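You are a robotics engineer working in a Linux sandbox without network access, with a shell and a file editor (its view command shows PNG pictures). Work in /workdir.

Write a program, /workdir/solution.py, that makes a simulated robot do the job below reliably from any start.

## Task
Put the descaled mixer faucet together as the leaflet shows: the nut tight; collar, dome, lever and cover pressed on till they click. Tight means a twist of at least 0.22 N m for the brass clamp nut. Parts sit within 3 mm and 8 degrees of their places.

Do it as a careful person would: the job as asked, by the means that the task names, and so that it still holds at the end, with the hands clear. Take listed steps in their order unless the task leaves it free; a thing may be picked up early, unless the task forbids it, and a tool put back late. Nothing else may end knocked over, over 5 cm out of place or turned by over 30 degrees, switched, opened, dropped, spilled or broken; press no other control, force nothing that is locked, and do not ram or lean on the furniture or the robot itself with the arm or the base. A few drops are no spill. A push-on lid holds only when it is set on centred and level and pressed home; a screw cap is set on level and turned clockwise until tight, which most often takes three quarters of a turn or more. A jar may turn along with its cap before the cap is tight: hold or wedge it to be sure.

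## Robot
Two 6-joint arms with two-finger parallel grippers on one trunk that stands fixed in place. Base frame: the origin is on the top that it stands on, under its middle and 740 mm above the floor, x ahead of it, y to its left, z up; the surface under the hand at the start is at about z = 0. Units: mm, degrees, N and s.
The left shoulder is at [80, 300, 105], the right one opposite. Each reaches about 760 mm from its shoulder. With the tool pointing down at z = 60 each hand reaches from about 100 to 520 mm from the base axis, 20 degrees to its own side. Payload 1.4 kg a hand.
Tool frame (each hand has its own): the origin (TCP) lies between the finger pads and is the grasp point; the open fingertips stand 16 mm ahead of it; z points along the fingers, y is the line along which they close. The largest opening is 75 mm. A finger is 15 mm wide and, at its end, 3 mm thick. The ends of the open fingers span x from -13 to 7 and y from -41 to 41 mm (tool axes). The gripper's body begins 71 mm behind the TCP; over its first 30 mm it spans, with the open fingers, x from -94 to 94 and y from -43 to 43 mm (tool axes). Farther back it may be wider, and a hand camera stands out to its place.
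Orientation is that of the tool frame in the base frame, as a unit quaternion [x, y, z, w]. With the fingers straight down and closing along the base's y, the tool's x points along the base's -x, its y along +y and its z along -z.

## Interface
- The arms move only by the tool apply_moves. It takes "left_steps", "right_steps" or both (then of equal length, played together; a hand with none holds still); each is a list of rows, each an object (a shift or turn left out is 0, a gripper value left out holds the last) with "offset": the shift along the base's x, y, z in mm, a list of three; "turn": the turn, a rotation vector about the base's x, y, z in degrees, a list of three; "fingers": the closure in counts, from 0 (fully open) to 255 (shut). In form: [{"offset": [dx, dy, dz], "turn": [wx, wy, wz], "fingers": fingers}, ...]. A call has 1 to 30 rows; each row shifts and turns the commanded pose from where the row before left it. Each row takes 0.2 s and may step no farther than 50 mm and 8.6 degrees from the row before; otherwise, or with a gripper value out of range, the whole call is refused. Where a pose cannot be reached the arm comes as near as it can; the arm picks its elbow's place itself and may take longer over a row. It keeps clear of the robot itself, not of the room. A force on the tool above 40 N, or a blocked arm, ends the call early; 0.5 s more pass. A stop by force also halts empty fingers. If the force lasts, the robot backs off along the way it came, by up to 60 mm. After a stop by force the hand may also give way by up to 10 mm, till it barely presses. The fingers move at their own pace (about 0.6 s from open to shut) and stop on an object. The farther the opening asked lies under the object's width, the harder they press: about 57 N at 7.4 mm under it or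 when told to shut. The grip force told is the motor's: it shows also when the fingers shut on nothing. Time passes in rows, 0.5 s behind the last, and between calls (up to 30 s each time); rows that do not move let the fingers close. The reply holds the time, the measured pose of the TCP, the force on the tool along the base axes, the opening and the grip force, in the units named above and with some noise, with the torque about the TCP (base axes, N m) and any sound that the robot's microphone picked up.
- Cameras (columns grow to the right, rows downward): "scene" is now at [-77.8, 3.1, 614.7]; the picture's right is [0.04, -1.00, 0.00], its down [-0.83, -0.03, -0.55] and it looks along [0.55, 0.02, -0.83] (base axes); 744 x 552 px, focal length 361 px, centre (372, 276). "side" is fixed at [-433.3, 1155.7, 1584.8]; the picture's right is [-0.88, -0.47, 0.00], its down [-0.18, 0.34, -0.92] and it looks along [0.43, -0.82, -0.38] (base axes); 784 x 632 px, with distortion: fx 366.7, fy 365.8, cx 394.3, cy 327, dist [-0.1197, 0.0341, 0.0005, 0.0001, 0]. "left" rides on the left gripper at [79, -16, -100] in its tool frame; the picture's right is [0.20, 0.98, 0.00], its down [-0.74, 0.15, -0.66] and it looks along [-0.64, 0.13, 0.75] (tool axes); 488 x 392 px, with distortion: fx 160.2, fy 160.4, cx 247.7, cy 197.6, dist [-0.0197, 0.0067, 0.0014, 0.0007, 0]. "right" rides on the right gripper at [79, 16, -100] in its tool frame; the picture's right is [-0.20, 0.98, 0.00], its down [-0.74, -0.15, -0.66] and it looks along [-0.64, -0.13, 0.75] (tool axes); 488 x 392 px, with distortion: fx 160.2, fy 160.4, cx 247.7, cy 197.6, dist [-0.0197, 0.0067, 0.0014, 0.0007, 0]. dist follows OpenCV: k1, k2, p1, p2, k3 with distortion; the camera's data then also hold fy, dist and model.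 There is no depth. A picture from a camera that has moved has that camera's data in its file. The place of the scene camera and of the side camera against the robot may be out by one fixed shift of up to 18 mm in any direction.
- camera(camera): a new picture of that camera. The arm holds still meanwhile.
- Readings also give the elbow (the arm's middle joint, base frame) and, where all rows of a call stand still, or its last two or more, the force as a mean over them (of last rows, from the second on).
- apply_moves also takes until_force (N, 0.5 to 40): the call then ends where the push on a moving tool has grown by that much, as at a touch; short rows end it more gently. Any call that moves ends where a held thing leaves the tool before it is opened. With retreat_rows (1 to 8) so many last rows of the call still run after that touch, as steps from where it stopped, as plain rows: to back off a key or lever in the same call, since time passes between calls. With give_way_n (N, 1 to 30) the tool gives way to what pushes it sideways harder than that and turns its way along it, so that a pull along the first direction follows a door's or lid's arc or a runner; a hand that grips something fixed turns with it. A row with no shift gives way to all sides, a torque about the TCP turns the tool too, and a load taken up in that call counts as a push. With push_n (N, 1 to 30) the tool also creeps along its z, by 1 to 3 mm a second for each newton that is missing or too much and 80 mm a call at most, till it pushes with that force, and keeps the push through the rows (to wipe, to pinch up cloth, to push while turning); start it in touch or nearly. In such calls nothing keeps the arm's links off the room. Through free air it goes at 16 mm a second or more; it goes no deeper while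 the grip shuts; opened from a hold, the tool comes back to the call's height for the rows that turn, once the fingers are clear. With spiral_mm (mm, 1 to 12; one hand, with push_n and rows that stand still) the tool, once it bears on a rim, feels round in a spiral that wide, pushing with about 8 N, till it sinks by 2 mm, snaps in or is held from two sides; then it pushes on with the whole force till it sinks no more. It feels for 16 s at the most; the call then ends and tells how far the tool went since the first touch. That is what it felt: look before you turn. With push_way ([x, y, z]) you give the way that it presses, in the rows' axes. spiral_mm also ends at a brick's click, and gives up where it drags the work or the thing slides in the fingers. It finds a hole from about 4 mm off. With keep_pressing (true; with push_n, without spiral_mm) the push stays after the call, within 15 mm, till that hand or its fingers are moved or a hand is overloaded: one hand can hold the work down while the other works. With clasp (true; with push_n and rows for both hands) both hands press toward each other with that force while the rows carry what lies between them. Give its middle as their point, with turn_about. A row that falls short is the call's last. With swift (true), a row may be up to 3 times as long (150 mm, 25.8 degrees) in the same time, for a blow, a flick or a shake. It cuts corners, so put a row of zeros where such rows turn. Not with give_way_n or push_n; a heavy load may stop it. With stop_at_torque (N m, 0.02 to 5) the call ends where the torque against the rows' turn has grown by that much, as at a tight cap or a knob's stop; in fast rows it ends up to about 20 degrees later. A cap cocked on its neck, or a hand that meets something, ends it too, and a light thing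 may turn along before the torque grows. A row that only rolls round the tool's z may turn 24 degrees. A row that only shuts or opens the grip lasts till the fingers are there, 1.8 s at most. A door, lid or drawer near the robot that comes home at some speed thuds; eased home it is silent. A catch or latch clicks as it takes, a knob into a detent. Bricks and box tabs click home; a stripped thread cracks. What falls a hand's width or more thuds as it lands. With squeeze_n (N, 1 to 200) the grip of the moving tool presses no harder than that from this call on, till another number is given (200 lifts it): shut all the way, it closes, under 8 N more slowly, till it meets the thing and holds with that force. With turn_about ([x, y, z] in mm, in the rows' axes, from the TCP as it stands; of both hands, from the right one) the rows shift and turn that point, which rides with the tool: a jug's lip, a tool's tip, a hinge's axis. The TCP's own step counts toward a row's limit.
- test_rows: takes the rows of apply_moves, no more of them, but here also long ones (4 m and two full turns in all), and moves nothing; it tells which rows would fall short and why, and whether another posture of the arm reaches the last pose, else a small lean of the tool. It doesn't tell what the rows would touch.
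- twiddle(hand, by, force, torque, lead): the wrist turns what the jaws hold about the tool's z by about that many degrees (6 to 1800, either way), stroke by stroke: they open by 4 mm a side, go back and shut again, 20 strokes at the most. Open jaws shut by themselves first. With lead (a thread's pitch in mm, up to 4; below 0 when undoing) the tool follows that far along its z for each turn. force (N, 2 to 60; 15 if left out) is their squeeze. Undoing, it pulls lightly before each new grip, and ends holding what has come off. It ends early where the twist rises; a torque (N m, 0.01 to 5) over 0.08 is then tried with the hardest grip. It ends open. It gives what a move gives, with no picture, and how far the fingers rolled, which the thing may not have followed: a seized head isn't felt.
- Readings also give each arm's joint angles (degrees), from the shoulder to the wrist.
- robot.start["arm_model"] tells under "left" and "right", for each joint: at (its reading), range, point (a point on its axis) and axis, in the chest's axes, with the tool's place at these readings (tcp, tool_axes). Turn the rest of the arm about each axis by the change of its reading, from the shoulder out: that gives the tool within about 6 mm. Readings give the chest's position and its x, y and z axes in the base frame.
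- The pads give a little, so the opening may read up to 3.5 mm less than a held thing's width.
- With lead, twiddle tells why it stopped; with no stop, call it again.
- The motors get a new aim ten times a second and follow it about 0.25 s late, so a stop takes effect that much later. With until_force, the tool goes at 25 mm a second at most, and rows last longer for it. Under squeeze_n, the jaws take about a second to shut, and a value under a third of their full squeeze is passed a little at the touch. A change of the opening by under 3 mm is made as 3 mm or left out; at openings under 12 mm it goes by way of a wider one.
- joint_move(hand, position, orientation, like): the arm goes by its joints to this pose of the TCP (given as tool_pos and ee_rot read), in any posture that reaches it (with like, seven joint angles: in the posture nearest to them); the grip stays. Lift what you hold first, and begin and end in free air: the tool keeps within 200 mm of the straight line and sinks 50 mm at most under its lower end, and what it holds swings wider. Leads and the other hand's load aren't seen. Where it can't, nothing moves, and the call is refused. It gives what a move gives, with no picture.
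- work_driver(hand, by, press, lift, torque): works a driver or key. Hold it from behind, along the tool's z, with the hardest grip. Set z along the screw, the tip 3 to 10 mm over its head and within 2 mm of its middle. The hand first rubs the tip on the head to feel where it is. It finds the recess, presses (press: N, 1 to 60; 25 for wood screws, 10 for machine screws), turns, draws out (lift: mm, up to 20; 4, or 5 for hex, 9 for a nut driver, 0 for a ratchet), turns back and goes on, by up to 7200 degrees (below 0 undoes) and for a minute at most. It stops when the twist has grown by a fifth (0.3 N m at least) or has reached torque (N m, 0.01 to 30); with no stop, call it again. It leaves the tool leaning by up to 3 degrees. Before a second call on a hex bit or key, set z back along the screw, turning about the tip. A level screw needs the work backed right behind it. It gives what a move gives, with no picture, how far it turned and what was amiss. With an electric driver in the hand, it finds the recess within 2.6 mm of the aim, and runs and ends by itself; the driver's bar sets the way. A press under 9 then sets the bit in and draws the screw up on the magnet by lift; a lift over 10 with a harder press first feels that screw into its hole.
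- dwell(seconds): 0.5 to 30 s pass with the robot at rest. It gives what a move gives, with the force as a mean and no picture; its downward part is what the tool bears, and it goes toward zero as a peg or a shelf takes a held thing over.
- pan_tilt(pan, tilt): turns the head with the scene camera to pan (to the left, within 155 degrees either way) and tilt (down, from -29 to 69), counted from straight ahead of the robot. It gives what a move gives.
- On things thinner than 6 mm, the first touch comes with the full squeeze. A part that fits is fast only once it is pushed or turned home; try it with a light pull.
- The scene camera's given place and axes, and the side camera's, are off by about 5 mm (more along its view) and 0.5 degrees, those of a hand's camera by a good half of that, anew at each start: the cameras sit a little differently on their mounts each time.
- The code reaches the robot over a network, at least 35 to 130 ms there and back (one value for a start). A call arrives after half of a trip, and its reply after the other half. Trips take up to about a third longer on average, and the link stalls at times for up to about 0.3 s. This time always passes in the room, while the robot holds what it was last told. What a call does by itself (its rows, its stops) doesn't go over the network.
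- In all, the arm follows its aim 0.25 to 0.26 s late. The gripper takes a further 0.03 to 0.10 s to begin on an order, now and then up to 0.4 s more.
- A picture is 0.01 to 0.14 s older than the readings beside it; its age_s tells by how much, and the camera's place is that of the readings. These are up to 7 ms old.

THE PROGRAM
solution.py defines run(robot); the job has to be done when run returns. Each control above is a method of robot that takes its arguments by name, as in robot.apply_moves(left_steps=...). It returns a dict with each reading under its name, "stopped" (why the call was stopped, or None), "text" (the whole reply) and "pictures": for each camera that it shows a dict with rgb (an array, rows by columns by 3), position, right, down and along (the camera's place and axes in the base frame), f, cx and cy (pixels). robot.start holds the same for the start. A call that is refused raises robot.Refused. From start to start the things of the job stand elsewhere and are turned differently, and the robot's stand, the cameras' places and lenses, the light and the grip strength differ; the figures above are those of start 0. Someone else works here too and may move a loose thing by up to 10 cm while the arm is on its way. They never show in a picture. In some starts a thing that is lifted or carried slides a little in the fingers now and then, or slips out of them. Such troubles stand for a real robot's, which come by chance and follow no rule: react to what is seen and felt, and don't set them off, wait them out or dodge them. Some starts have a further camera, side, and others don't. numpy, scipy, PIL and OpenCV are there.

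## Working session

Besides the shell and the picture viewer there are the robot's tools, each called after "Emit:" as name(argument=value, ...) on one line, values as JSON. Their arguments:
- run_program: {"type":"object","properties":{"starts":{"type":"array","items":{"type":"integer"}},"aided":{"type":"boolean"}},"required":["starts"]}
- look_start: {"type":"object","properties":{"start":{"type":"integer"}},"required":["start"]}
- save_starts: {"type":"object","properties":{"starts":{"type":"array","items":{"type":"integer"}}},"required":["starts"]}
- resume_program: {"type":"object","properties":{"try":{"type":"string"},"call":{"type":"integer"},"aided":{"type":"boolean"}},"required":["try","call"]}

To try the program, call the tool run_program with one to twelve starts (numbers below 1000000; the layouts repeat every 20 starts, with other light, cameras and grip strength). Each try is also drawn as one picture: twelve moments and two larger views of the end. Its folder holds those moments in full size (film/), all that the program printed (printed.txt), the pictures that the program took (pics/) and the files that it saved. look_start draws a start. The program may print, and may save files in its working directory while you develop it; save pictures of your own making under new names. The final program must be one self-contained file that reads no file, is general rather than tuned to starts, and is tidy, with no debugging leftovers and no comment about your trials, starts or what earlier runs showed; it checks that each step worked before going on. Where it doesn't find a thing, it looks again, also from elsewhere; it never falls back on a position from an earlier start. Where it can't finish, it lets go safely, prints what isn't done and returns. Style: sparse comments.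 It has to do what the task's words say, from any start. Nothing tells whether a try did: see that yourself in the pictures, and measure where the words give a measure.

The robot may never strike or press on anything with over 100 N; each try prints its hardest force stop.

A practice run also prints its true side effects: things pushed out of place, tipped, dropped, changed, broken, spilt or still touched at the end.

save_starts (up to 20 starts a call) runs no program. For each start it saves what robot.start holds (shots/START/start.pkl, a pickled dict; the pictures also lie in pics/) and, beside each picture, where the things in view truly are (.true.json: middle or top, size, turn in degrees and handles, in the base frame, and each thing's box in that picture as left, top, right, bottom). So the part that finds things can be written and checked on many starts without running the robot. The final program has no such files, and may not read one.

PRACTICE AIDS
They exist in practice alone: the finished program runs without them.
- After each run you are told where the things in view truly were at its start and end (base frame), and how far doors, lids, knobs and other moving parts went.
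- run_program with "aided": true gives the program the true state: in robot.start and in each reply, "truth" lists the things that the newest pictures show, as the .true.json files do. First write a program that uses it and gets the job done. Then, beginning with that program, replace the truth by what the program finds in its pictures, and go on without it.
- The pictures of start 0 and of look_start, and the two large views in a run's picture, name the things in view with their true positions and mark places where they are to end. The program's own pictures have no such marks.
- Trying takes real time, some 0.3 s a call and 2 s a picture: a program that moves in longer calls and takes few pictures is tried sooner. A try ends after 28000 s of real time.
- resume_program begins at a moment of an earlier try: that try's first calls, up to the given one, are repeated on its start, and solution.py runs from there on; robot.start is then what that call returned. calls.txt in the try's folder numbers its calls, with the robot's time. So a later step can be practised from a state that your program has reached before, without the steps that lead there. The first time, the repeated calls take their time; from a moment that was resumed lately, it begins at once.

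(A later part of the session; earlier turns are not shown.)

```bash
cd /workdir; cat src/g_job.py
```

```text
# ---------------------------------------------------------------- the job

# Doubts of a part just gripped, and of one that may have slid in the grip.
GRIPPED = (1.2, 0.3, 1.2, 0.5, 1.5, 0.5)
SLID = (4, 0.3, 4, 2, 8, 2)

# The twist in N m, over the joints' friction, at which the nut counts as tight.
TIGHT = 0.35
# Ways onto the faucet: height over the rim, dip, and shift toward the dipped side.
ENTRIES = {
    "over": [(6, 7, 3), (-1.5, 7, 3), (-3.5, 7, -4), (-7, 3, -4), (-12, 0, 0)],
    "hook": [(9, 12, 2), (1, 12, 2), (1, 12, -3.5), (-2, 5, -3), (-4.5, 1, -2)],
    "into": [(7, 9, -3), (-0.5, 9, -3), (-1, 9, 6), (-3, 8, 6), (-4.5, 3, 4), (-5, 0, 1)],
    "plain": [(4, 0, 0), (-5, 0, 0)],
    "on": [(4, 0, 0), (-2.5, 0, 0)],
}
# Tried in turn: shifts for a part that stays on the rim, and slants for one that wedges on the post.
ASIDES = [(0, 0), (0, 0), (0, 0), (1.5, 0), (-1.5, 0), (0, 1.2), (0, -1.2)]
SLANTS = [(0, 0), (0, -2), (0, 2), (2, 0), (-2, 0)]


class Job(Scene):
    def __init__(self, robot):
        super().__init__(robot)
        # The hand at work, its heading and lean at the faucet, and the poses of tool and part at the last grip.
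        self.worker, self.heading, self.lean, self.taken = self.arms[0], 0, 0, None

    def standing(self, part):
        return inverse(self.body.pose()) @ part.pose()

    def off_axis(self, part):
        return np.hypot(*self.standing(part)[:2, 3])

    def on_axis(self, part, held, z, heading, turn=(0, 0, 0)):
        """The tool pose that has the part, held so, on the faucet's axis with its foot at z."""
        place = self.body.pose() @ upright(z=z, yaw=part.kind.turn or 0)
        if part.kind.turn is None:
            place = place @ upright(yaw=heading - heading_of(place @ inverse(held)))
        return place @ frame(R=rot(turn)) @ inverse(held)

    def target(self, part, z, turn=(0, 0, 0)):
        return self.on_axis(part, self.worker.palm.T @ part.T, z, self.heading, turn)

    def centred(self, point, z, heading):
        """The tool pose that has this point of the tool on the faucet's axis."""
        return leaning(carry(self.body.pose(), [0, 0, z]), heading, self.lean) @ frame(-point)

    # Choosing how to take a part

    def plan_grasp(self, part, berths):
        """An arm and a grasp that is free where the part lies and leaves room in the joints at the faucet, or None."""
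        kind, at, post = part.kind, part.pose(), self.body.pose()[:3, 3]
        least, wanted = {"key": (14, 26), "click": (3, 17)}.get(kind.fix, (3, 10))
        options = []
        for arm, lean, swing in product(self.arms, range(kind.lean, 51, 4), range(-100, 101, 10)):
            reach = np.linalg.norm(at[:2, 3] - arm.links.points[0, :2])
            grasp = part.grasp(arm, arm.radial(at[:3, 3]) + swing, lean)
            hover = self.on_axis(part, inverse(grasp) @ at, kind.hover, arm.radial(post))
            askew = abs(wrap(heading_of(hover) - arm.radial(post)))
            if reach < 620 and askew < (40 if kind.fix == "key" else 70) and (room := arm.room(hover)) > least:
                cost = lean + abs(swing) / 6 + askew / 4 + reach / 8 + 1.5 * max(0, wanted - room)
                # Where the part lies askew, the fingers keep high; a grasp that missed is not tried again soon.
                cost -= 3 * carry(grasp, PAD + np.outer((0.5, -0.5), [0, part.gape, 0]))[:, 2].min()
                cost += 20 * sum(apart(grasp, miss)[1] < 35 for miss in part.misses)
                if kind is SPOUT:
                    # Held along its pipe, it would droop and hide the post.
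                    cost += max(0, 35 - abs(wrap(heading_of(grasp) - bearing(-at[:3, 0])))) / 1.5
                options.append((cost, arm, grasp, raised(hover, kind.seat - kind.hover)))
        for berth, (_, arm, grasp, seated) in product(berths, sorted(options, key=lambda option: option[0])):
            if (self.graspable(arm, part, grasp, berth)
                    and self.clear(arm, seated, part.gape, 4, self.faucet(), [self.other(arm)])
                    and arm.would_reach([raised(grasp, 60), grasp])):
                return arm, grasp
        return None

    def graspable(self, arm, part, grasp, berth=14):
        """Whether the hand can come down to this grasp, giving the faucet that berth."""
        middle = part.kind.hold * UP[None]
        jutting = [piece for piece in part.shape if isinstance(piece, Hull) and not piece.holds(middle, 0)]
        for dz, opening in product((0, 15), (part.kind.width, part.gape)):
            fingers = carry(inverse(part.pose()) @ raised(grasp, dz), arm.bulk(opening)[0])
            if any(piece.holds(fingers, 2.5).any() for piece in jutting):
                return False
        return arm.room(grasp, raised(grasp, 60)) > 5 and all(
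            self.clear(arm, raised(grasp, dz), part.gape, 4, [part, *self.ground], [self.other(arm)], berth)
            for dz in range(8 if part.pose()[2, 3] > SLAB - 5 else 0, 150, 20))

    def turn_on_tray(self, part):
        """Turns a part where it stands, so that a grasp will suit the faucet. Gives whether it could."""
        point, post = part.pose()[:3, 3], self.body.pose()[:3, 3]
        arm = self.arms[int(point[1] > 0)]
        wanted = wrap(part.kind.turn - bearing(self.standing(part)[:3, 0]) - arm.radial(post) + arm.radial(point))
        for share, middle in product((1, 0.8, 0.6, 0.4), sorted(range(-90, 91, 15), key=abs)):
            headings = arm.radial(point) + middle + share * wanted * np.linspace(-0.5, 0.5, 7)
            arc = [part.grasp(arm, heading, 6) for heading in headings]
            if all(self.graspable(arm, part, pose) for pose in arc) and arm.would_reach([raised(arc[0], 60), *arc]):
                self.take(arm, part, arc[0])
                arm.move(*[raised(part.grasp(arm, heading, 6), 5) for heading in headings], step=10)
                self.set_down(part, raised(arm.pose(), point[2] - part.pose()[2, 3]), point[2])
                return True
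        return False

    def move_over(self, part, holds, rest=np.eye(4), yaws=range(0, 360, 30)):
        """Takes the part by the first hold that will do, and sets it on a free spot of a tray. Gives whether it could."""
        others = [thing for thing in [self.body, *self.parts, *self.props.values()] if thing.present and thing is not part]
        spots = [spot for spot in self.spots if part.kind is TOPPLED or np.hypot(*spot - part.pose()[:2, 3]) > 50]
        places = [upright(*spot, TRAY, yaw) @ rest for spot, yaw in product(spots, yaws)]
        places = [place for place in places if not any(thing.holds(carry(place, part.cloud), 20) for thing in others)]
        for (heading, lean), arm in product(holds, self.arms):
            grasp = part.grasp(arm, heading, lean)
            if self.graspable(arm, part, grasp, 10) and arm.would_reach([raised(grasp, 60), grasp]):
                for place in sorted(places, key=lambda place: apart(place, part.pose())[0]):
                    goal = place @ inverse(part.pose()) @ grasp
                    if (arm.room(goal, raised(goal, 60)) > 8 and self.clear(arm, goal, part.gape, 3, [part, *self.ground])
                            and arm.would_reach([raised(goal, 60), goal])):
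                        note("move over", part, arm=arm.side, lean=lean, swing=wrap(heading - arm.radial(grasp[:3, 3])), to=place[:2, 3])
                        self.take(arm, part, grasp)
                        arm.move(raised(arm.pose(), 15), raised(arm.pose(), 60), step=12)
                        self.deposit(part, place @ inverse(arm.palm.T @ part.T), TRAY)
                        return True
        return False

    def stand_up(self, part):
        """Stands the toppled cartridge on its foot, or nearly so; else lays it with its stem toward the robot."""
        stem = bearing(part.pose()[:3, 0])
        for short in (0, 8, 16):
            rest = frame([17.3, 0, 0], rot([0, short - 90, 0])) @ frame([48, 0, 0])
            if self.move_over(part, [(stem, short - 36), (stem + 180, 36 - short)], rest):
                return True
        return self.move_over(part, product((stem, stem + 180), (0, 15, -15)), yaws=range(120, 241, 30))

    def overhung(self, part):
        return self.spout.done and np.hypot(*(carry(self.spout.pose(), PIPE) - part.pose()[:3, 3])[:2]) < 120

    def make_room(self, part):
        """Changes what keeps every grasp from suiting the part. Gives whether it could."""
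        if part.kind is TOPPLED:
            return self.stand_up(part)
        if self.overhung(part):
            self.swivel(bearing(self.standing(self.spout)[:3, 0]) + 35, 10)
            return True
        return (part.kind.turn is not None and self.turn_on_tray(part)
                or self.move_over(part, product(range(0, 360, 20), (0, 12, -12, 24))))

    def choose_grasp(self, part):
        for attempt in range(5):
            berths = (26, 18) if attempt < 3 and self.overhung(part) else (26, 18, 10)
            if part.kind is not TOPPLED and (plan := self.plan_grasp(part, berths)):
                return plan
            if not attempt:
                for arm in self.arms:
                    self.withdraw(arm)
            elif not self.make_room(part):
                break
            elif part.kind is TOPPLED:
                self.seek(part)
        part.present = False
        raise Setback(f"no grasp suits the {part.name}")

    def watch(self, z):
        """Posts the idle hand where its camera sees the faucet across the working hand's view."""
        arm, post = self.other(self.worker), self.body.pose()[:3, 3]
        for across, lean in product((85, 100, 70, 115), (36, 44, 52)):
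            facing = self.heading - arm.sign * across
            pose = leaning(carry(upright(*post, facing), [-150, 0, z + 45]), facing, lean)
            if apart(pose, arm.pose())[0] < 25:
                return
            if arm.room(pose) > 4 and self.clear(arm, pose, 75, 18, absent=[self.worker]) and arm.would_reach([pose]):
                with suppress(Setback):
                    return self.travel(arm, pose)
        self.withdraw(arm)

    def see_both(self):
        return [self.look(arm, [self.body]) for arm in (self.worker, self.other(self.worker))]

    # Taking a part

    def take(self, arm, part, grasp):
        """Closes in on the part under the hand's camera and grips it."""
        kind, inner = part.kind, inverse(part.pose()) @ grasp
        self.worker = arm
        self.travel(arm, raised(grasp, 60))
        part.put(None, part.pose(), ASKEW if tilt(part.pose()) > 3 else LOOSE)
        for height, within in ((16, 2), (0, 0.8)):
            expected = part.pose()
            shot = self.look(arm, self.anchors if part.astray else [self.trays[kind.tray]])
            met = self.locate(shot, part, expected[:2, 3], 110)
            note("approach", part, [shot], met=met)
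            if height and not met or max(apart(expected, part.pose())) > 12 or abs(expected - part.pose())[2, 3] > 3:
                part.present = met > 0
                raise Setback(f"the {part.name} is not where it was")
            arm.grip(part.gape)
            arm.settle(raised(part.pose() @ inner, height), within, plumb=1 if kind.aside else 0.5)
        self.taken = self.close_on(part)

    def close_on(self, part):
        """Grips the part between the fingers. Gives the poses that tool and part had."""
        arm, kind, lay = self.worker, part.kind, part.pose()
        arm.grip(0, kind.squeeze)
        note("gripped", part, opening=arm.opening)
        if not part.fills(arm.opening):
            part.present, part.misses = False, part.misses + [arm.pose()]
            raise Setback(f"the grip missed the {part.name}")
        part.misses, held = [], inverse(arm.pose()) @ lay
        held[1, 3] -= carry(held, [0, 0, kind.hold])[1] + arm.sign * kind.aside
        arm.palm.put(arm.tool, arm.pose() @ frame(PAD), GRIPPED)
        part.put(arm.palm, arm.pose() @ held, (0, 0, 0, 0, 0, 2))
        return arm.pose(), lay

    def lay(self, part, z):
        """Takes the part to lie loose at this height under where it was."""
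        at = part.pose()
        part.put(None, upright(*at[:2, 3], z, bearing(at[:3, 0])), LOOSE)
        part.shape, part.astray = part.kind.shape(GREY), True

    def set_down(self, part, pose, z):
        arm = self.worker
        arm.move(raised(pose, -1), step=4, free=False)
        arm.grip(part.gape)
        self.lay(part, z)
        arm.move(raised(arm.pose(), 60))
        arm.grip(75)

    def deposit(self, part, pose, z):
        self.travel(self.worker, raised(pose, 50))
        self.worker.settle(raised(pose, 25), 2)
        self.set_down(part, pose, z)

    def in_hand(self, part, shots, floor):
        """Fits the held part, which may have slid or swung in the grip. Gives the share met."""
        arm, before = self.worker, self.world.save()
        guesses = [arm.palm.pose() @ nudge([0, 0, shift, 0, pitch, 0]) for shift, pitch in product((0, 5), (-9, 0, 9))]
        met = self.world.match(shots, [part], floor, guesses, mover=arm.palm, anew=SLID, sure=0.3)
        if met < 0.8 * part.kind.shows:
            self.world.restore(before)
            swings = product(range(-72, 73, 6), (0,) if part.kind.turn is None else (-14, -7, 0, 7, 14))
            poses = [arm.palm.pose() @ nudge([0, 0, 0, 0, pitch, 0]) @ part.T @ upright(yaw=yaw) for pitch, yaw in swings]
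            shifts = lattice(-18, 18, 0, 0, -18, 18, 2) @ arm.pose()[:3, :3].T
            guesses += [pose @ inverse(part.T) for pose in shots[0].best(part.shape, poses, shifts, 4)]
            met = self.world.match(shots, [part], floor, guesses, mover=arm.palm, anew=SLID, sure=0.9 * part.kind.shows)
        return met

    def check_grip(self, part, shots, must_show):
        met = self.in_hand(part, shots, 0.3 if must_show else 0.22)
        note("lifted" if must_show else "align", part, shots, met=met, opening=self.worker.opening)
        slid, swung = apart(self.worker.palm.T, frame(PAD))
        if must_show and not met or slid > 8 or swung > 14 or not part.fills(self.worker.opening):
            raise Setback(f"the {part.name} slid in the grip")

    def pick(self, part):
        arm, grasp = self.choose_grasp(part)
        outward = arm.radial(self.body.pose()[:3, 3])
        entry = self.on_axis(part, inverse(grasp) @ part.pose(), part.kind.meets, outward)
        self.worker, self.heading, self.lean = arm, heading_of(entry), 180 - tilt(entry)
        note("plan", part, arm=arm.side, heading=heading_of(grasp), lean=self.lean, post=self.heading, room=arm.room(entry))
        self.watch(part.kind.meets)
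        self.take(arm, part, grasp)
        arm.move(raised(arm.pose(), 15), raised(arm.pose(), 60), step=12)
        part.shape = part.kind.shape()
        self.check_grip(part, [self.look(arm, [])], True)

    # Starting a part on the faucet

    def align(self, part):
        for gap in (9, 6):
            self.watch(part.kind.meets)
            shots = self.see_both()
< truncated lines 268-362 >
...elf.withdraw(self.other(arm))
            note("pressed", n=force, z=arm.pose()[2, 3], force=arm.force[2])
        arm.push(point, 0)
        part.fast = arm.clicked

    def rise(self, part):
        arm, kind = self.worker, part.kind
        arm.move(raised(arm.pose(), max(kind.meets + kind.hold + 30 - arm.pose()[2, 3], 5)), step=10, free=False)
        arm.grip(75)

    def place(self, part):
        """Takes the part to sit in its place on the faucet."""
        part.become(part.kinds[0])
        seat = upright(z=part.kind.seat, yaw=bearing(self.standing(part)[:3, 0]))
        part.put(self.body, self.body.pose() @ seat, (0.5, 0.5, 2, 0.5, 0.5, 3))
        part.shape = part.kind.shape()
        for below in self.loaded(self.body)[1:]:
            below.doubt((0.2, 0.2, 0.2, 0.3, 0.3, 0.7))

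    def release(self, part):
        self.worker.grip(part.gape)
        self.place(part)
        self.rise(part)

    def mount(self, part):
        part.carried = True
        for arm in self.arms:
            arm.clicked = False
        self.travel(self.worker, self.target(part, part.kind.hover))
        checkpoint(self, f"{self.parts.index(part)}a")
        self.put_on(part)
        self.release(part)
        part.astray = False

    # Making it fast

    def face(self, part):
        """Hands the work to the arm that can best put a finger on the high side of a part that hangs askew."""
        post, across = self.body.pose()[:3, 3], bearing(part.pose()[:3, 2]) + 90
        swings = {arm: wrap(2 * (across - arm.radial(post))) / 2 for arm in self.arms
                  if arm is self.worker or arm.room(self.centred(TIP, part.kind.hover + 15, arm.radial(post))) > 8}
        arm = min(swings, key=lambda arm: abs(swings[arm]) - 10 * (arm is self.worker))
        if arm is not self.worker:
            self.withdraw(self.worker)
        self.worker, self.heading = arm, arm.radial(post)
        self.watch(part.kind.meets)
        return swings[arm]

    def tamp(self, part, swing):
        """Presses the part home with the fingertips; one that hangs askew is first levelled by its high side."""
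        kind, at = part.kind, self.standing(part)
        first, inset = kind.meets + kind.top, np.zeros(3)
        if tilt(at) > 6:
            swing = swing / 4 + self.face(part)
            middle = kind.straddle / 2 + 1.5
            high = carry(at, middle * unit(at[2, :3] * [1, 1, 0]) + kind.top * UP)
            first = max(first, high[2])
            inset = min(0, np.hypot(*high[:2]) + 1 - middle) * self.body.pose()[:3, :3] @ unit(high * [1, 1, 0])
        self.place(part)
        arm, heights = self.worker, np.linspace(kind.meets - 2, kind.seat, int((kind.meets - kind.seat) / 12) + 2) + kind.top
        for heading in self.heading + np.clip(swing, -55, 55) * np.linspace(1, 0, 8):
            above, lowest = self.centred(TIP, first + 20, heading), self.centred(TIP, heights[-1], heading)
            if (arm.room(lowest) > 3 and self.clear(arm, lowest, kind.straddle, 4, self.faucet(), [self.other(arm)])
                    and arm.would_reach([above, lowest])):
                break
        self.travel(arm, above)
        arm.grip(kind.straddle)
        self.see_both()
        arm.settle(frame(inset) @ self.centred(TIP, first + 7, heading), 0.6, 4)
        arm.move(frame(inset) @ self.centred(TIP, first, heading), self.centred(TIP, heights[0], heading), step=2, free=False)
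        for z in heights[1:]:
            arm.move(self.centred(TIP, z, heading), step=3, free=False)
            if carry(arm.pose(), TIP)[2] > z + 7:
                break
        note("tamped", tip=carry(inverse(self.body.pose()) @ arm.pose(), TIP), swing=heading - self.heading, wanted=swing, inset=np.linalg.norm(inset), arm=arm.side)
        self.press(part, carry(arm.pose(), TIP))
        arm.move(self.centred(TIP, first + 8, heading), step=8, free=False)
        self.rise(part)

    def around(self, part, heading, dz=0):
        return self.centred(PAD, part.kind.seat + part.kind.hold + 2 + dz, heading)

    def farthest(self, part, step):
        """How far the hand can swing round the nut in this direction."""
        arm, headings = self.worker, [self.heading]
        for heading in self.heading + step * np.arange(1, 30):
            pose = self.around(part, heading, -2)
            if arm.room(pose, raised(pose, 30)) < 4 or not self.clear(arm, pose, 75, 4, self.faucet()):
                break
            headings.append(heading)
        while len(headings) > 1 and not arm.would_reach([self.around(part, heading, -2) for heading in headings[::-3][::-1]]):
            headings.pop()
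        return headings[-1]

    def screw_down(self, part):
        """Turns the nut clockwise in strokes about the post until it is tight."""
        arm, idle = self.worker, []
        self.withdraw(self.other(arm))
        self.travel(arm, self.around(part, self.heading, 45))
        arm.move(self.around(part, self.heading), step=10)
        first, last = self.farthest(part, 5), self.farthest(part, -5) + 10
        for _ in range(int(2500 / max(first - last, 20))):
            arm.move(*[self.around(part, heading) for heading in np.linspace(heading_of(arm.pose()), first, 9)[1:]], step=16)
            self.body.doubt((0.5, 0.5, 0, 0, 0, 1))
            self.look(arm, [self.body])
            note("regrip", part, span=[first, last], idle=idle[-1] if idle else 0)
            arm.settle(self.around(part, first), 1.5)
            arm.grip(0)
            if not part.fills(arm.opening):
                raise Setback("the grip missed the nut")
            part.fast = self.stroke(part, last, idle)
            arm.grip(75)
            if part.fast:
                break
        arm.move(*[self.around(part, heading) for heading in np.linspace(heading_of(arm.pose()), self.heading, 5)[1:]], step=16)
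        self.rise(part)

    def stroke(self, part, last, idle):
        """One stroke. Where the twist rises over that of the idle strokes, small steps tell whether the nut is tight."""
        arm = self.worker
        for _ in range(6):
            friction, start = np.median(idle or [0.15]), heading_of(arm.pose())
            if start < last + 4:
                break
            arc = [self.around(part, heading, -1.5) for heading in np.linspace(start, last, 9)[1:]]
            if arm.move(*arc, step=7, free=False, stop_at_torque=TIGHT) and arm.moment[2] < friction + 0.15:
                idle.append(arm.moment[2])
                break
            start = heading_of(arm.pose())
            for k in range(1, 8):
                arm.move(self.around(part, start - 1.5 * k, -1.5), free=False)
                note("feel", heading=start - 1.5 * k, at=heading_of(arm.pose()), m=arm.moment[2] / 10)
                if arm.moment[2] > friction + TIGHT:
                    arm.push(arm.pose()[:3, 3], 0)
                    return True
                if k > 3 and arm.moment[2] < friction + 0.1:
                    break
        return False

    def seated(self, part):
        """Looks whether the part sits in its place, or else where on the faucet it is stuck."""
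        kind = part.kind
        self.place(part)
        self.body.doubt((2, 2, 0, 0, 0, 3) if kind.fix == "screw" else (1, 1, 0, 0, 0, 0.5))
        self.watch(kind.meets)
        shots = self.see_both()
        stuck = [raised(part.pose(), dz) for dz in np.arange(6, kind.meets - kind.seat + 3, 6)]
        if kind.fix in ("drop", "slide"):
            stuck += [self.body.pose() @ upright(0, 0, kind.meets - 6, yaw) @ frame([angle / 15, 0, 0], rot([0, angle, 0]))
                      for yaw, angle in product(range(0, 360, 45), (14, 30))]
        for z in kind.meets + np.arange(-14, 5, 4) if part.astray else ():
            stuck += shots[0].best(part.shape, part.askew(part.pose(), z), lattice(-12, 12, -12, 12, 0, 0, 2), 2)
        least = 0.1 + 0.85 * kind.shows if part.astray else 0.9 * kind.shows
        met = self.world.match(shots, [part], least, stuck, anew=(1.5, 1.5, 3, 5, 5, 2), sure=least)
        note("released", part, shots, met=met, fast=int(part.fast), lean=bearing(part.pose()[:3, 2]) - self.heading)
        height = self.standing(part)[2, 3] - kind.seat
        part.seen = met > 0 and height > -2.8
        return part.seen and height < 2.8

    def plan_swing(self, angle):
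        """An arm and the arc on which it turns the spout by its pipe."""
        at = self.spout.pose()
        for lean, heading, arm in product((28, 36, 20, 44), (180, 0), self.arms[::-1]):
            arc = [at @ upright(yaw=turn) @ leaning(PIPE, heading, lean) @ frame(-PAD) for turn in np.linspace(0, angle, 5)]
            way = [raised(arc[0], 60), *arc, raised(arc[-1], 60)]
            if arm.room(*way) > 4 and self.clear(arm, arc[0], 50, 4, [self.spout], [self.other(arm)]) and arm.would_reach(way):
                return arm, arc
        raise Setback("no grasp suits the spout's pipe")

    def swivel(self, turn, within):
        """Looks down on the spout, and swings it until it points this way from the faucet's front."""
        spout = self.spout
        for _ in range(7):
            self.go_and_see(self.arms[1], carry(spout.pose(), PIPE)[:2])
            shots = self.see_both()
            spout.doubt((0, 0, 0, 0, 0, 6))
            met = self.world.match(shots, [spout], 0.3, [spout.pose() @ upright(yaw=yaw) for yaw in range(-15, 16, 3)])
            miss = np.clip(wrap(turn - bearing(self.standing(spout)[:3, 0])), -40, 40)
            note("swivel", spout, shots, met=met)
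            if met and abs(miss) < within:
                return
            arm, arc = self.plan_swing(miss)
            self.travel(arm, raised(arc[0], 60))
            arm.grip(50)
            arm.settle(arc[0], 2)
            arm.grip(0, 12)
            arm.move(*arc[1:], step=4, free=False)
            note("swung", spout, arm=arm.side, opening=arm.opening, miss=miss, force=arm.force)
            spout.correct([0, 0, 0, 0, 0, miss])
            arm.grip(50)
            arm.move(raised(arm.pose(), 60), step=10, free=False)
            arm.grip(75)
        raise Setback("the spout does not point the right way")

    def secure(self, part):
        for swing in (0, -40, 40, -20, None):
            part.fast &= part.kind.fix != "click" or self.worker.clicked
            if (part.fast or part.kind.fix not in ("click", "screw")) and self.seated(part):
                return
            if swing is None:
                raise Setback(f"the {part.name} does not seat")
            if part.kind.fix == "screw":
                self.screw_down(part)
            else:
                self.tamp(part, swing)

    # When a step goes wrong

    def put_back(self, part):
        """Sets the held part down where it was taken, as level as the hand can."""
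        arm, (gripped, lay) = self.worker, self.taken
        if self.off_axis(part) < 60:
            self.lift(part, max(part.kind.hover, self.standing(part)[2, 3] + 5))
            if self.standing(part)[2, 3] < part.kind.hover - 6:
                raise Setback(f"the {part.name} does not come off the faucet")
        level = lay @ inverse(arm.palm.T @ part.T)
        pose = next((pose for pose in (level, blend(level, gripped, 0.5))
                     if arm.room(pose) > 3 and self.clear(arm, pose, part.gape, 2, self.ground)), gripped)
        self.deposit(part, pose, lay[2, 3])

    def free_hand(self, part):
        arm = self.worker
        if self.held(arm) and part.fills(arm.opening):
            return self.release(part) if self.entered(part) else self.put_back(part)
        if self.held(arm):
            if self.off_axis(part) < 40:
                self.place(part)
            else:
                self.lay(part, part.kind.lies)
                part.present = False
        arm.grip(max(part.gape, arm.opening))
        arm.move(raised(arm.pose(), np.clip(240 - arm.pose()[2, 3], 5, 60)), step=10, free=False)
        arm.grip(75)

    def take_off(self, part):
        """Grips a part that is stuck on top of the faucet, and lifts it off."""
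        arm = self.worker
        self.travel(arm, raised(part.grasp(arm, self.heading, self.lean), 40))
        shots = self.see_both()
        self.world.match(shots, [part], 0.3)
        note("take off", part, shots)
        grasp = part.grasp(arm, self.heading, self.lean)
        arm.move(raised(grasp, 15), step=10)
        arm.settle(grasp, 1)
        self.close_on(part)
        self.lift(part, max(part.kind.hover, self.standing(part)[2, 3] + 8))

    def seek(self, part):
        """Looks for a part that has gone missing, first near by."""
        self.lay(part, part.kind.lies)
        last, part.present = part.pose()[:2, 3], False
        if not self.find([part], last, 150):
            self.hunt(part, last, 300)

    def recover(self, part):
        """Frees the hand and finds out where the part is. One that shows nowhere may still be on the faucet."""
        self.free_hand(part)
        part.astray = True
        if part.present and part.parent is self.body and not self.seated(part):
            part.present = part.seen
            if part.seen and not self.entered(part) and part.kind.entry != "hook":
                self.take_off(part)
        if not part.present:
            try:
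                self.seek(part)
            except Setback:
                if not part.carried:
                    raise
                self.place(part)

    def install(self, part):
        trouble = None
        for _ in range(14):
            try:
                if trouble or not part.present:
                    self.recover(part)
                if part.parent is None:
                    self.pick(part)
                if self.held(self.worker):
                    self.mount(part)
                self.secure(part)
                if part.kind is SPOUT:
                    self.swivel(SPOUT.turn, 3)
                part.done = True
                return
            except Setback as setback:
                trouble = setback
                print(f"Setback: {setback}.")
                note("SETBACK " + str(setback))
        raise trouble

    def work(self):
        failures = (Setback, self.robot.Refused)
        try:
            self.survey()
            checkpoint(self, "s")
            for part in self.parts:
                self.install(part)
                checkpoint(self, self.parts.index(part))
            self.swivel(SPOUT.turn, 4)
            print("The faucet is put together.")
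        except failures as trouble:
            left = [part for part in self.parts if not part.done]
            print(f"Stopped: {trouble}. Not done: {', '.join(part.name for part in left) or 'the last check'}.")
            for part in left[:1] * 2:
                with suppress(*failures):
                    self.free_hand(part)
        for arm in self.arms:
            with suppress(*failures):
                self.withdraw(arm)


def run(robot):
    Job(robot).work()
```

```bash
cd /workdir; sed -n 264,366p src/g_job.py
```

```text
    def align(self, part):
        for gap in (9, 6):
            self.watch(part.kind.meets)
            shots = self.see_both()
            if not any(shot.met[self.body] for shot in shots):
                raise Setback("the faucet is out of sight")
            self.check_grip(part, shots, False)
            if self.off_axis(part) > 4:
                self.worker.settle(self.target(part, max(self.standing(part)[2, 3], part.kind.meets + gap)), 2)
            self.worker.settle(self.target(part, part.kind.meets + gap), 0.6, 4)

    def tipped(self, part, dz, angle, shift):
        """The tool pose with the part over its place, one side dipped and shifted that way."""
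        z = part.kind.meets + dz
        level, foot = self.target(part, z), carry(self.body.pose(), [0, 0, z])
        ahead = unit(level[:3, 2] * [1, 1, 0])
        side = {"hook": -self.worker.sign * level[:3, 1], "into": ahead}.get(part.kind.entry, -ahead)
        return frame(foot + shift * side, rot(angle * np.cross(UP, side))) @ frame(-foot) @ level

    def engage(self, part, aside):
        """Dips one edge past the rim, draws it against the wall there, and levels the part going down."""
        arm, offset = self.worker, frame(rot([0, 0, self.heading]) @ [*aside, 0])
        way = [offset @ self.tipped(part, *pose) for pose in ENTRIES[part.kind.entry]]
        if not arm.would_reach(way):
            self.withdraw(self.other(arm))
        arm.settle(way[0], 0.8, 3)
        arm.move(*way[1:], step=2, free=False)

    def lower(self, part, z, turn=(0, 0, 0)):
        """Takes the part along the axis to this height. Gives whether it kept up."""
        start = self.standing(part)[2, 3]
        for height in np.linspace(start, z, int(abs(start - z) / 13) + 2)[1:]:
            self.worker.move(self.target(part, height, turn), step=3, free=False)
            if self.standing(part)[2, 3] > max(height, part.kind.seat + 4) + 7:
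                return False
        return True

    def lift(self, part, z):
        self.worker.settle(raised(self.worker.pose(), z - self.standing(part)[2, 3]), 2, 4)

    def entered(self, part):
        at = self.standing(part)
        return self.off_axis(part) < 6 and tilt(at) < 8 and part.kind.meets - at[2, 3] > (6 if part.kind.fix == "key" else 3.5)

    def seen_to_enter(self, part):
        shots = self.see_both()
        self.in_hand(part, shots, 0.25)
        note("depth", part, shots, opening=self.worker.opening)
        return self.entered(part)

    def sinks(self, part):
        """Eases the engaged part in. Gives the twist at which it went, or None."""
        kind, first = part.kind, ENTRIES[part.kind.entry][-1][0]
        tries = [(dz, 0) for dz in range(first, -14, -4)] + [(-11, twist) for twist in (4, -4, 8, -8) if kind.fix == "key"]
        for dz, twist in tries:
            if (dz, twist) != tries[0]:
                self.lower(part, kind.meets + dz, twist * UP)
            if self.seen_to_enter(part):
                return twist
            if tilt(self.standing(part)) > 8 or self.off_axis(part) > 1.8:
                break
        return None

    def bring_down(self, part, twist):
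        """Takes the part down to its seat; where it wedges, it is drawn back and goes on at another slant."""
        kind = part.kind
        for slant in SLANTS:
            if self.lower(part, kind.seat + (8 if kind.fix == "slide" else -2), (*slant, twist)):
                break
            note("WEDGED", part)
            back = min(self.standing(part)[2, 3] + 12, kind.meets - 7)
            self.worker.move(self.target(part, back, twist * UP), step=3, free=False)
        if kind.fix != "slide":
            self.press(part, carry(part.pose(), [0, 0, kind.hold]))

    def put_on(self, part):
        """Puts the held part on the faucet; where it stays on the rim, it is lifted and aimed anew."""
        kind = part.kind
        for aside in ASIDES:
            self.align(part)
            self.engage(part, aside)
            twist = 0 if kind.entry in ("hook", "on") else self.sinks(part)
            if twist is not None:
                if kind.fix not in ("drop", "screw"):
                    self.bring_down(part, twist)
                if kind.entry != "on" or part.fast:
                    return
            note("BLOCKED", part)
            self.lift(part, kind.meets + 10)
        raise Setback(f"the {part.name} does not go on")

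    def press(self, part, point):
        """Presses the part down; one that clicks, ever harder until it does."""
        arm = self.worker
        for force in (5, 12, 18, 24, 29) if part.kind.fix == "click" else (5,):
            if arm.clicked:
                break
            if not arm.push(point, force):
                self.withdraw(self.other(arm))
            note("pressed", n=force, z=arm.pose()[2, 3], force=arm.force[2])
        arm.push(point, 0)
        part.fast = arm.clicked
```

```bash
cd /workdir; cat src/f_scene.py
```

```text
# ---------------------------------------------------------------- the scene

# The middle and the half width of the bench within the arms' reach.
AHEAD, BENCH = np.array([330.0, 0.0]), 520
# Doubts of a part that lies flat, and of one that lies partly on something.
LOOSE = (4, 4, 0.3, 0.1, 0.1, 3)
ASKEW = (4, 4, 1.5, 4, 4, 3)


class Part(Thing):
    """Its parent is nothing while it lies about, then a palm, then the faucet's body."""

    def __init__(self, world, kind):
        super().__init__(world, kind.name)
        self.kinds, self.misses = [kind] + [TOPPLED] * (kind is CARTRIDGE), []
        self.carried = self.astray = self.seen = self.fast = self.done = False
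        self.become(kind)

    def become(self, kind):
        self.kind, self.shape = kind, kind.shape(GREY)
        self.gape = kind.width + 14 if kind.aside else min(75, kind.width + 28)
        eyes = np.array([(300.0, 200, 150), (-300, 200, -150), (0, -300, 20)])
        corners = [piece.corners[::3] for piece in self.shape if isinstance(piece, Hull)]
        self.cloud = np.vstack([edges_of(self.shape, eye)[::4, :3] for eye in eyes] + corners)

    def fills(self, opening):
        return -min(5, self.kind.width / 2) < opening - self.kind.width < 2.5

    def grasp(self, arm, heading, lean):
        """The tool pose that grips it: short of the floor unless it lies on its rails, and deeper after misses."""
        at, kind = self.pose(), self.kind
        hold = kind.hold if abs(at[2, 3] - kind.lies) < 3 and tilt(at) < 3 else max(kind.hold, 7.5)
        hold -= min(len(self.misses), 3) * (kind.top < 12)
        return at @ leaning([0, 0, hold], heading - bearing(at[:3, 0]), lean) @ frame([0, arm.sign * kind.aside, 0] - PAD)

    def askew(self, pose, floor):
        """The pose at various slopes, with the lowest edge on the floor."""
        slopes = [(0, 0), *product((11, 22), range(0, 360, 45))]
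        turns = [rot(angle * rot([0, 0, way])[0]) @ pose[:3, :3] for angle, way in slopes]
        return [frame([*pose[:2, 3], floor - (self.cloud @ turn[2]).min()], turn) for turn in turns]

    def drooping(self, pose):
        """The pose in which it lies when it is off its prop."""
        edge = np.array([self.kind.width / 2, 0, 0])
        return pose @ frame(edge, rot([0, 13, 0])) @ frame(-edge)


class Scene:
    """Where everything is: finds things, and moves the hands freely among them."""

    def __init__(self, robot):
        self.robot, self.world = robot, World()
        self.arms = [Arm(robot, self.world, side) for side in ("right", "left")]
        self.body = Thing(self.world, "faucet body", body_shape())
        self.trays = {name: Thing(self.world, name + " tray", tray_shape(look))
                      for name, look in (("yellow", YELLOW), ("orange", ORANGE))}
        self.parts = [Part(self.world, kind) for kind in STEPS]
        self.spout = self.parts[STEPS.index(SPOUT)]
        self.props = {part: Thing(self.world, "prop", [Hull(box(*part.kind.prop), swell=-4)])
                      for part in self.parts if part.kind.prop}
        self.leaflet, self.spots = Thing(self.world, "leaflet"), []
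        self.anchors = [self.body, *self.trays.values()]
        self.ground = [*self.trays.values(), *self.props.values()]
        for thing in [self.body] + self.ground + self.parts:
            thing.T, thing.present = upright(yaw=180), False

    def other(self, arm):
        return self.arms[arm is self.arms[0]]

    def held(self, arm):
        return [part for part in self.parts if part.parent is arm.palm]

    def faucet(self):
        return [self.body] + [part for part in self.parts if part.parent is self.body]

    # Moving among things

    def clear(self, arm, pose, opening, margin, ignore=(), absent=(), berth=7):
        """Whether the hand, with what it holds, is free at this pose. The fingers may touch what is ignored."""
        away = [thing for each in (arm, *absent) for thing in (each.tool, each.camera)]
        fingers, hand = (carry(pose, points) for points in arm.bulk(opening))
        held, faucet = self.held(arm), self.faucet()
        near = np.vstack([fingers] + [carry(pose @ arm.palm.T @ part.T, part.cloud) for part in held])
        for thing in self.world.things:
            if thing.present and thing.shape and thing not in away + held:
                wide = berth if thing in faucet else 7
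                if thing.holds(hand, max(margin, wide)) or thing not in ignore and thing.holds(near, max(margin, wide - 7)):
                    return False
        return hand[:, 2].min() > 12 + margin / 2

    def passable(self, arm, start, way, margin):
        ends, least = (start, way[-1]), min(1.5, arm.links.margin(arm.links.q) - 1)
        for a, b in zip([start] + way, way):
            for k in np.linspace(0, 1, int(max(np.divide(apart(a, b), (20, 10)))) + 2)[1:]:
                pose = arm.eased(blend(a, b, k))
                free = min(apart(pose, end)[0] for end in ends)
                if arm.room(pose) < least or free > 12 and not self.clear(arm, pose, arm.opening, min(margin, 0.3 * free - 2)):
                    return False
        return True

    def travel(self, arm, goal):
        """Moves to the goal by the lowest free way. An idle hand that bars all ways steps aside."""
        start, other = arm.pose(), self.other(arm)
        ways = [[goal]]
        for height in np.arange(max(start[2, 3], goal[2, 3]), 310, 25):
            for shares in ((0, 1), (0.3, 1), (0, 0.7), (0.3, 0.7), (0.5,), (0,)):
                vias = [blend(start, goal, k) for k in shares]
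                ways.append([raised(via, height - via[2, 3]) for via in vias] + [goal])
        ways += [[start @ frame([0, y, -60]), goal] for y in (0, 50, -50)]
        ways.append(arm.sweep(raised(goal, max(0, start[2, 3] - goal[2, 3]))) + [goal])
        movable = not self.held(other) and min(apart(other.pose(), other.home)[0], apart(goal, arm.home)[0]) > 30
        for margin, way in product((18,) if movable else (18, 11, 6, 2), ways):
            if self.passable(arm, start, way, margin) and arm.would_reach(way):
                return arm.move(*way)
        if not movable:
            raise Setback(f"the {arm.side} hand finds no free way")
        self.withdraw(other)
        return self.travel(arm, goal)

    def withdraw(self, arm):
        if apart(arm.pose(), arm.home)[0] > 25:
            self.travel(arm, arm.home)

    # Finding things

    def look(self, arm, anchors):
        """A picture, in which the anchors fix the camera's pose."""
        shot = arm.shoot()
        for thing in anchors:
            shot.met[thing] = thing.present and self.world.match([shot], self.loaded(thing), 0.54)
            if thing.present and not shot.met[thing]:
                arm.tool.doubt(2.5 * arm.WOBBLE * self.in_view(shot, thing, thing.pose()))
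                shot.met[thing] = self.locate_anchor(shot, thing, thing.pose()[:2, 3], 120)
        return shot

    def in_view(self, shot, anchor, pose):
        points = carry(pose, np.outer((90, 140) if anchor is self.body else (0,), UP))
        return shot.shows(shot.project(points, shot.camera.pose()), 40).any()

    def loaded(self, anchor):
        return [anchor] + [part for part in self.parts if part.done and part.parent is anchor]

    def locate(self, shot, thing, centre, span):
        """Searches one picture for the thing. Gives the share of its outline that was met, or 0."""
        if thing in self.anchors:
            return self.locate_anchor(shot, thing, centre, span)
        if thing.present or not thing.astray:
            return self.locate_part(shot, thing, centre, span)
        for kind in thing.kinds:
            thing.become(kind)
            if met := self.locate_part(shot, thing, centre, span):
                return met
        return 0

    def locate_anchor(self, shot, thing, centre, span):
        # A tray is so nearly square that a part of it fits as well a quarter turn off.
        turns = np.arange(-90, 90, 10) if thing is self.body else np.arange(-30, 31, 10)
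        poses = shot.search(thing.shape, [*centre, 0], span, 12, bearing(thing.pose()[:3, 0]) + turns)
        poses = [pose for pose in [thing.pose()] * thing.present + poses if self.in_view(shot, thing, pose)][:4]
        things = self.loaded(thing)
        if not poses:
            return 0
        return self.world.match([shot], things, 0.4 if things[1:] else 0.5, poses, COARSE,
                                anew=(30, 30, 0.1, 0.03, 0.03, 10), sure=0.5)

    def locate_part(self, shot, part, centre, span):
        def vacant(pose):
            others = [other.pose() for other in self.parts if other.present and other is not part]
            return (np.hypot(*(pose - self.body.pose())[:2, 3]) > 35 and all(apart(pose, other)[0] > 28 for other in others)
                    and not self.leaflet.holds(pose[None, :3, 3], 10))

        def plausible():
            near = [guess for guess in guesses if apart(guess, part.pose())[0] < 15 and kind.fix == "key"]
            return vacant(part.pose()) and (not near or apart(near[0], part.pose())[1] < 30)

        kind, yaw, guesses, askew = part.kind, bearing(part.pose()[:3, 0]), [], []
        hub = [piece for piece in part.shape if isinstance(piece, Tube) or isinstance(piece, Rim) and piece.r > 5]
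        shape, yaws = (hub, [yaw]) if hub else (part.shape, range(0, 360, 15))
        for level in (kind.lies, SLAB) if part.astray else (kind.lies,):
            for pose in [pose for pose in shot.search(shape, [*centre, level], span, 3, yaws) if vacant(pose)][:3]:
                if kind.fix == "key":
                    pose = shot.rib_pose(part.shape, pose)
                elif kind.prop:
                    turns = [pose @ upright(yaw=turn) for turn in range(0, 360, 4)]
                    pose, = shot.best(part.shape, turns, lattice(-2, 2, -2, 2, 0, 0, 2), 1)
                guesses += self.rests(part, pose, shot.camera.pose()[:3, 3])
                askew += part.askew(pose, self.floor(pose[:3, 3])) if part.astray else []
        met = self.world.match([shot], [part], 0.12 + kind.shows / 2, guesses, anew=(8, 8, 0.3, 0.2, 0.2, 8),
                               sure=kind.shows, allowed=plausible)
        if askew:
            better, askew = max(met, kind.shows) + 0.08, shot.best(part.shape, askew, lattice(-12, 12, -12, 12, 0, 0, 2), 5)
            met = self.world.match([shot], [part], better, askew, anew=ASKEW, sure=better, allowed=plausible) or met
        if part.astray and part.present and not met:
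            part.shape = kind.shape()
            met = self.world.match([shot], [part], kind.shows)
            part.shape = kind.shape(GREY)
        return met

    def floor(self, point):
        for thing, half, height in [(self.body, (70, 100), SLAB)] + [(tray, (135, 120), TRAY) for tray in self.trays.values()]:
            if thing.present and (abs(carry(inverse(thing.pose()), point)[:2]) < half).all():
                return height
        return 0

    def rests(self, part, pose, eye):
        """The ways in which a part can lie that is seen like this from the eye."""
        if not part.astray:
            return [pose]
        floor, ray = self.floor(pose[:3, 3]), (pose[:3, 3] - eye) / (pose[2, 3] - eye[2])
        poses = [frame((z - pose[2, 3]) * ray) @ pose for z in ({floor, part.kind.lies} if floor == TRAY else {floor})]
        return poses + [part.drooping(pose) for pose in poses if part.kind.prop]

    def go_and_see(self, arm, point, swings=(0, 30, -30, 60, -60)):
        """Brings the hand's camera over the point. Gives whether it could."""
        for swing in swings:
            for lean in (6, 16, 26, 36):
                heading = arm.radial(point) + swing
                pose = leaning(carry(upright(*point, 0, heading), [25 - 4.8 * lean, 0, 195]), heading, lean)
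                if arm.room(pose) > 3 and self.clear(arm, pose, 75, 12) and arm.would_reach([pose]):
                    with suppress(Setback):
                        self.travel(arm, pose)
                        return True
        return False

    def find(self, things, centre, span, rounds=1):
        """Looks around the centre, from ever other places, until all the things are seen. Gives whether they were."""
        for swings in ((0, 30, -30, 60, -60), (45, 70), (-45, -70))[:rounds]:
            for offset in ((0, 0), (0, -0.55), (0, 0.55), (-0.45, 0)):
                point = centre + span * np.array(offset)
                arm = self.arms[int(point[1] > 0)]
                if self.go_and_see(arm, point, swings):
                    shot = self.look(arm, [anchor for anchor in self.anchors if anchor not in things])
                    for thing in things:
                        shot.met[thing] = self.locate(shot, thing, centre, span)
                    note("find", None, [shot], joints=arm.links.T)
                    things = [thing for thing in things if not (shot.met[thing] and self.confirmed(thing))]
                    if not things:
                        return True
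        return False

    def confirmed(self, thing):
        """A part that is found astray has to show in the same place from another side."""
        if thing in self.parts and thing.astray:
            at = thing.pose()
            arm = self.arms[int(at[1, 3] > 0)]
            for swings in ((40, 60, 20), (-40, -60, -20)):
                if self.go_and_see(arm, at[:2, 3], swings):
                    shot = self.look(arm, self.anchors)
                    met = self.locate(shot, thing, at[:2, 3], 30)
                    note("confirm", thing, [shot], met=met)
                    if met > 0.9 * thing.kind.shows and apart(at, thing.pose())[0] < 16:
                        return True
            thing.present = False
        return thing.present

    def hunt(self, thing, centre, span):
        """Looks for the thing where it is likely to be, and then all over the bench."""
        if not (self.find([thing], centre, span, 3) or self.find([thing], AHEAD, BENCH)):
            raise Setback(f"the {thing.name} is nowhere to be seen")

    def survey(self):
        shots = {}
        for arm in self.arms:
            arm.move(leaning(arm.pose()[:3, 3] + [-20, 0, 70], heading_of(arm.pose()), 16))
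            shots[arm] = [Shot(self.robot.start["pictures"][arm.side], arm.camera), arm.shoot()]
        self.hunt(self.body, AHEAD, 300)
        for arm in self.arms:
            self.go_and_see(arm, self.body.pose()[:2, 3] + [0, 70 * arm.sign])
            shots[arm].append(self.look(arm, [self.body]))
            arm.find_fingertips(shots[arm])
            note("tie", None, shots[arm][-1:], joints=arm.links.T, mount=arm.camera.T[:3, 3] - arm.mount[:3, 3])
        for (name, tray), arm in zip(self.trays.items(), self.arms):
            self.hunt(tray, AHEAD + [0, 290 * arm.sign], 350)
            parts = [part for part in self.parts if part.kind.tray == name]
            for part in parts:
                part.T = upright(*tray.pose()[:2, 3], yaw=180)
            self.find(parts, tray.pose()[:2, 3], 170)
        for part, prop in self.props.items():
            if part.present:
                prop.put(self.trays[part.kind.tray], part.pose(), (0, 0))
        self.spots = [part.pose()[:2, 3] for part in self.parts if part.present and part.kind.lies == TRAY]
        self.leaflet.T, self.leaflet.shape = upright(*self.trays["orange"].pose()[:2, 3]), leaflet_shape()
```

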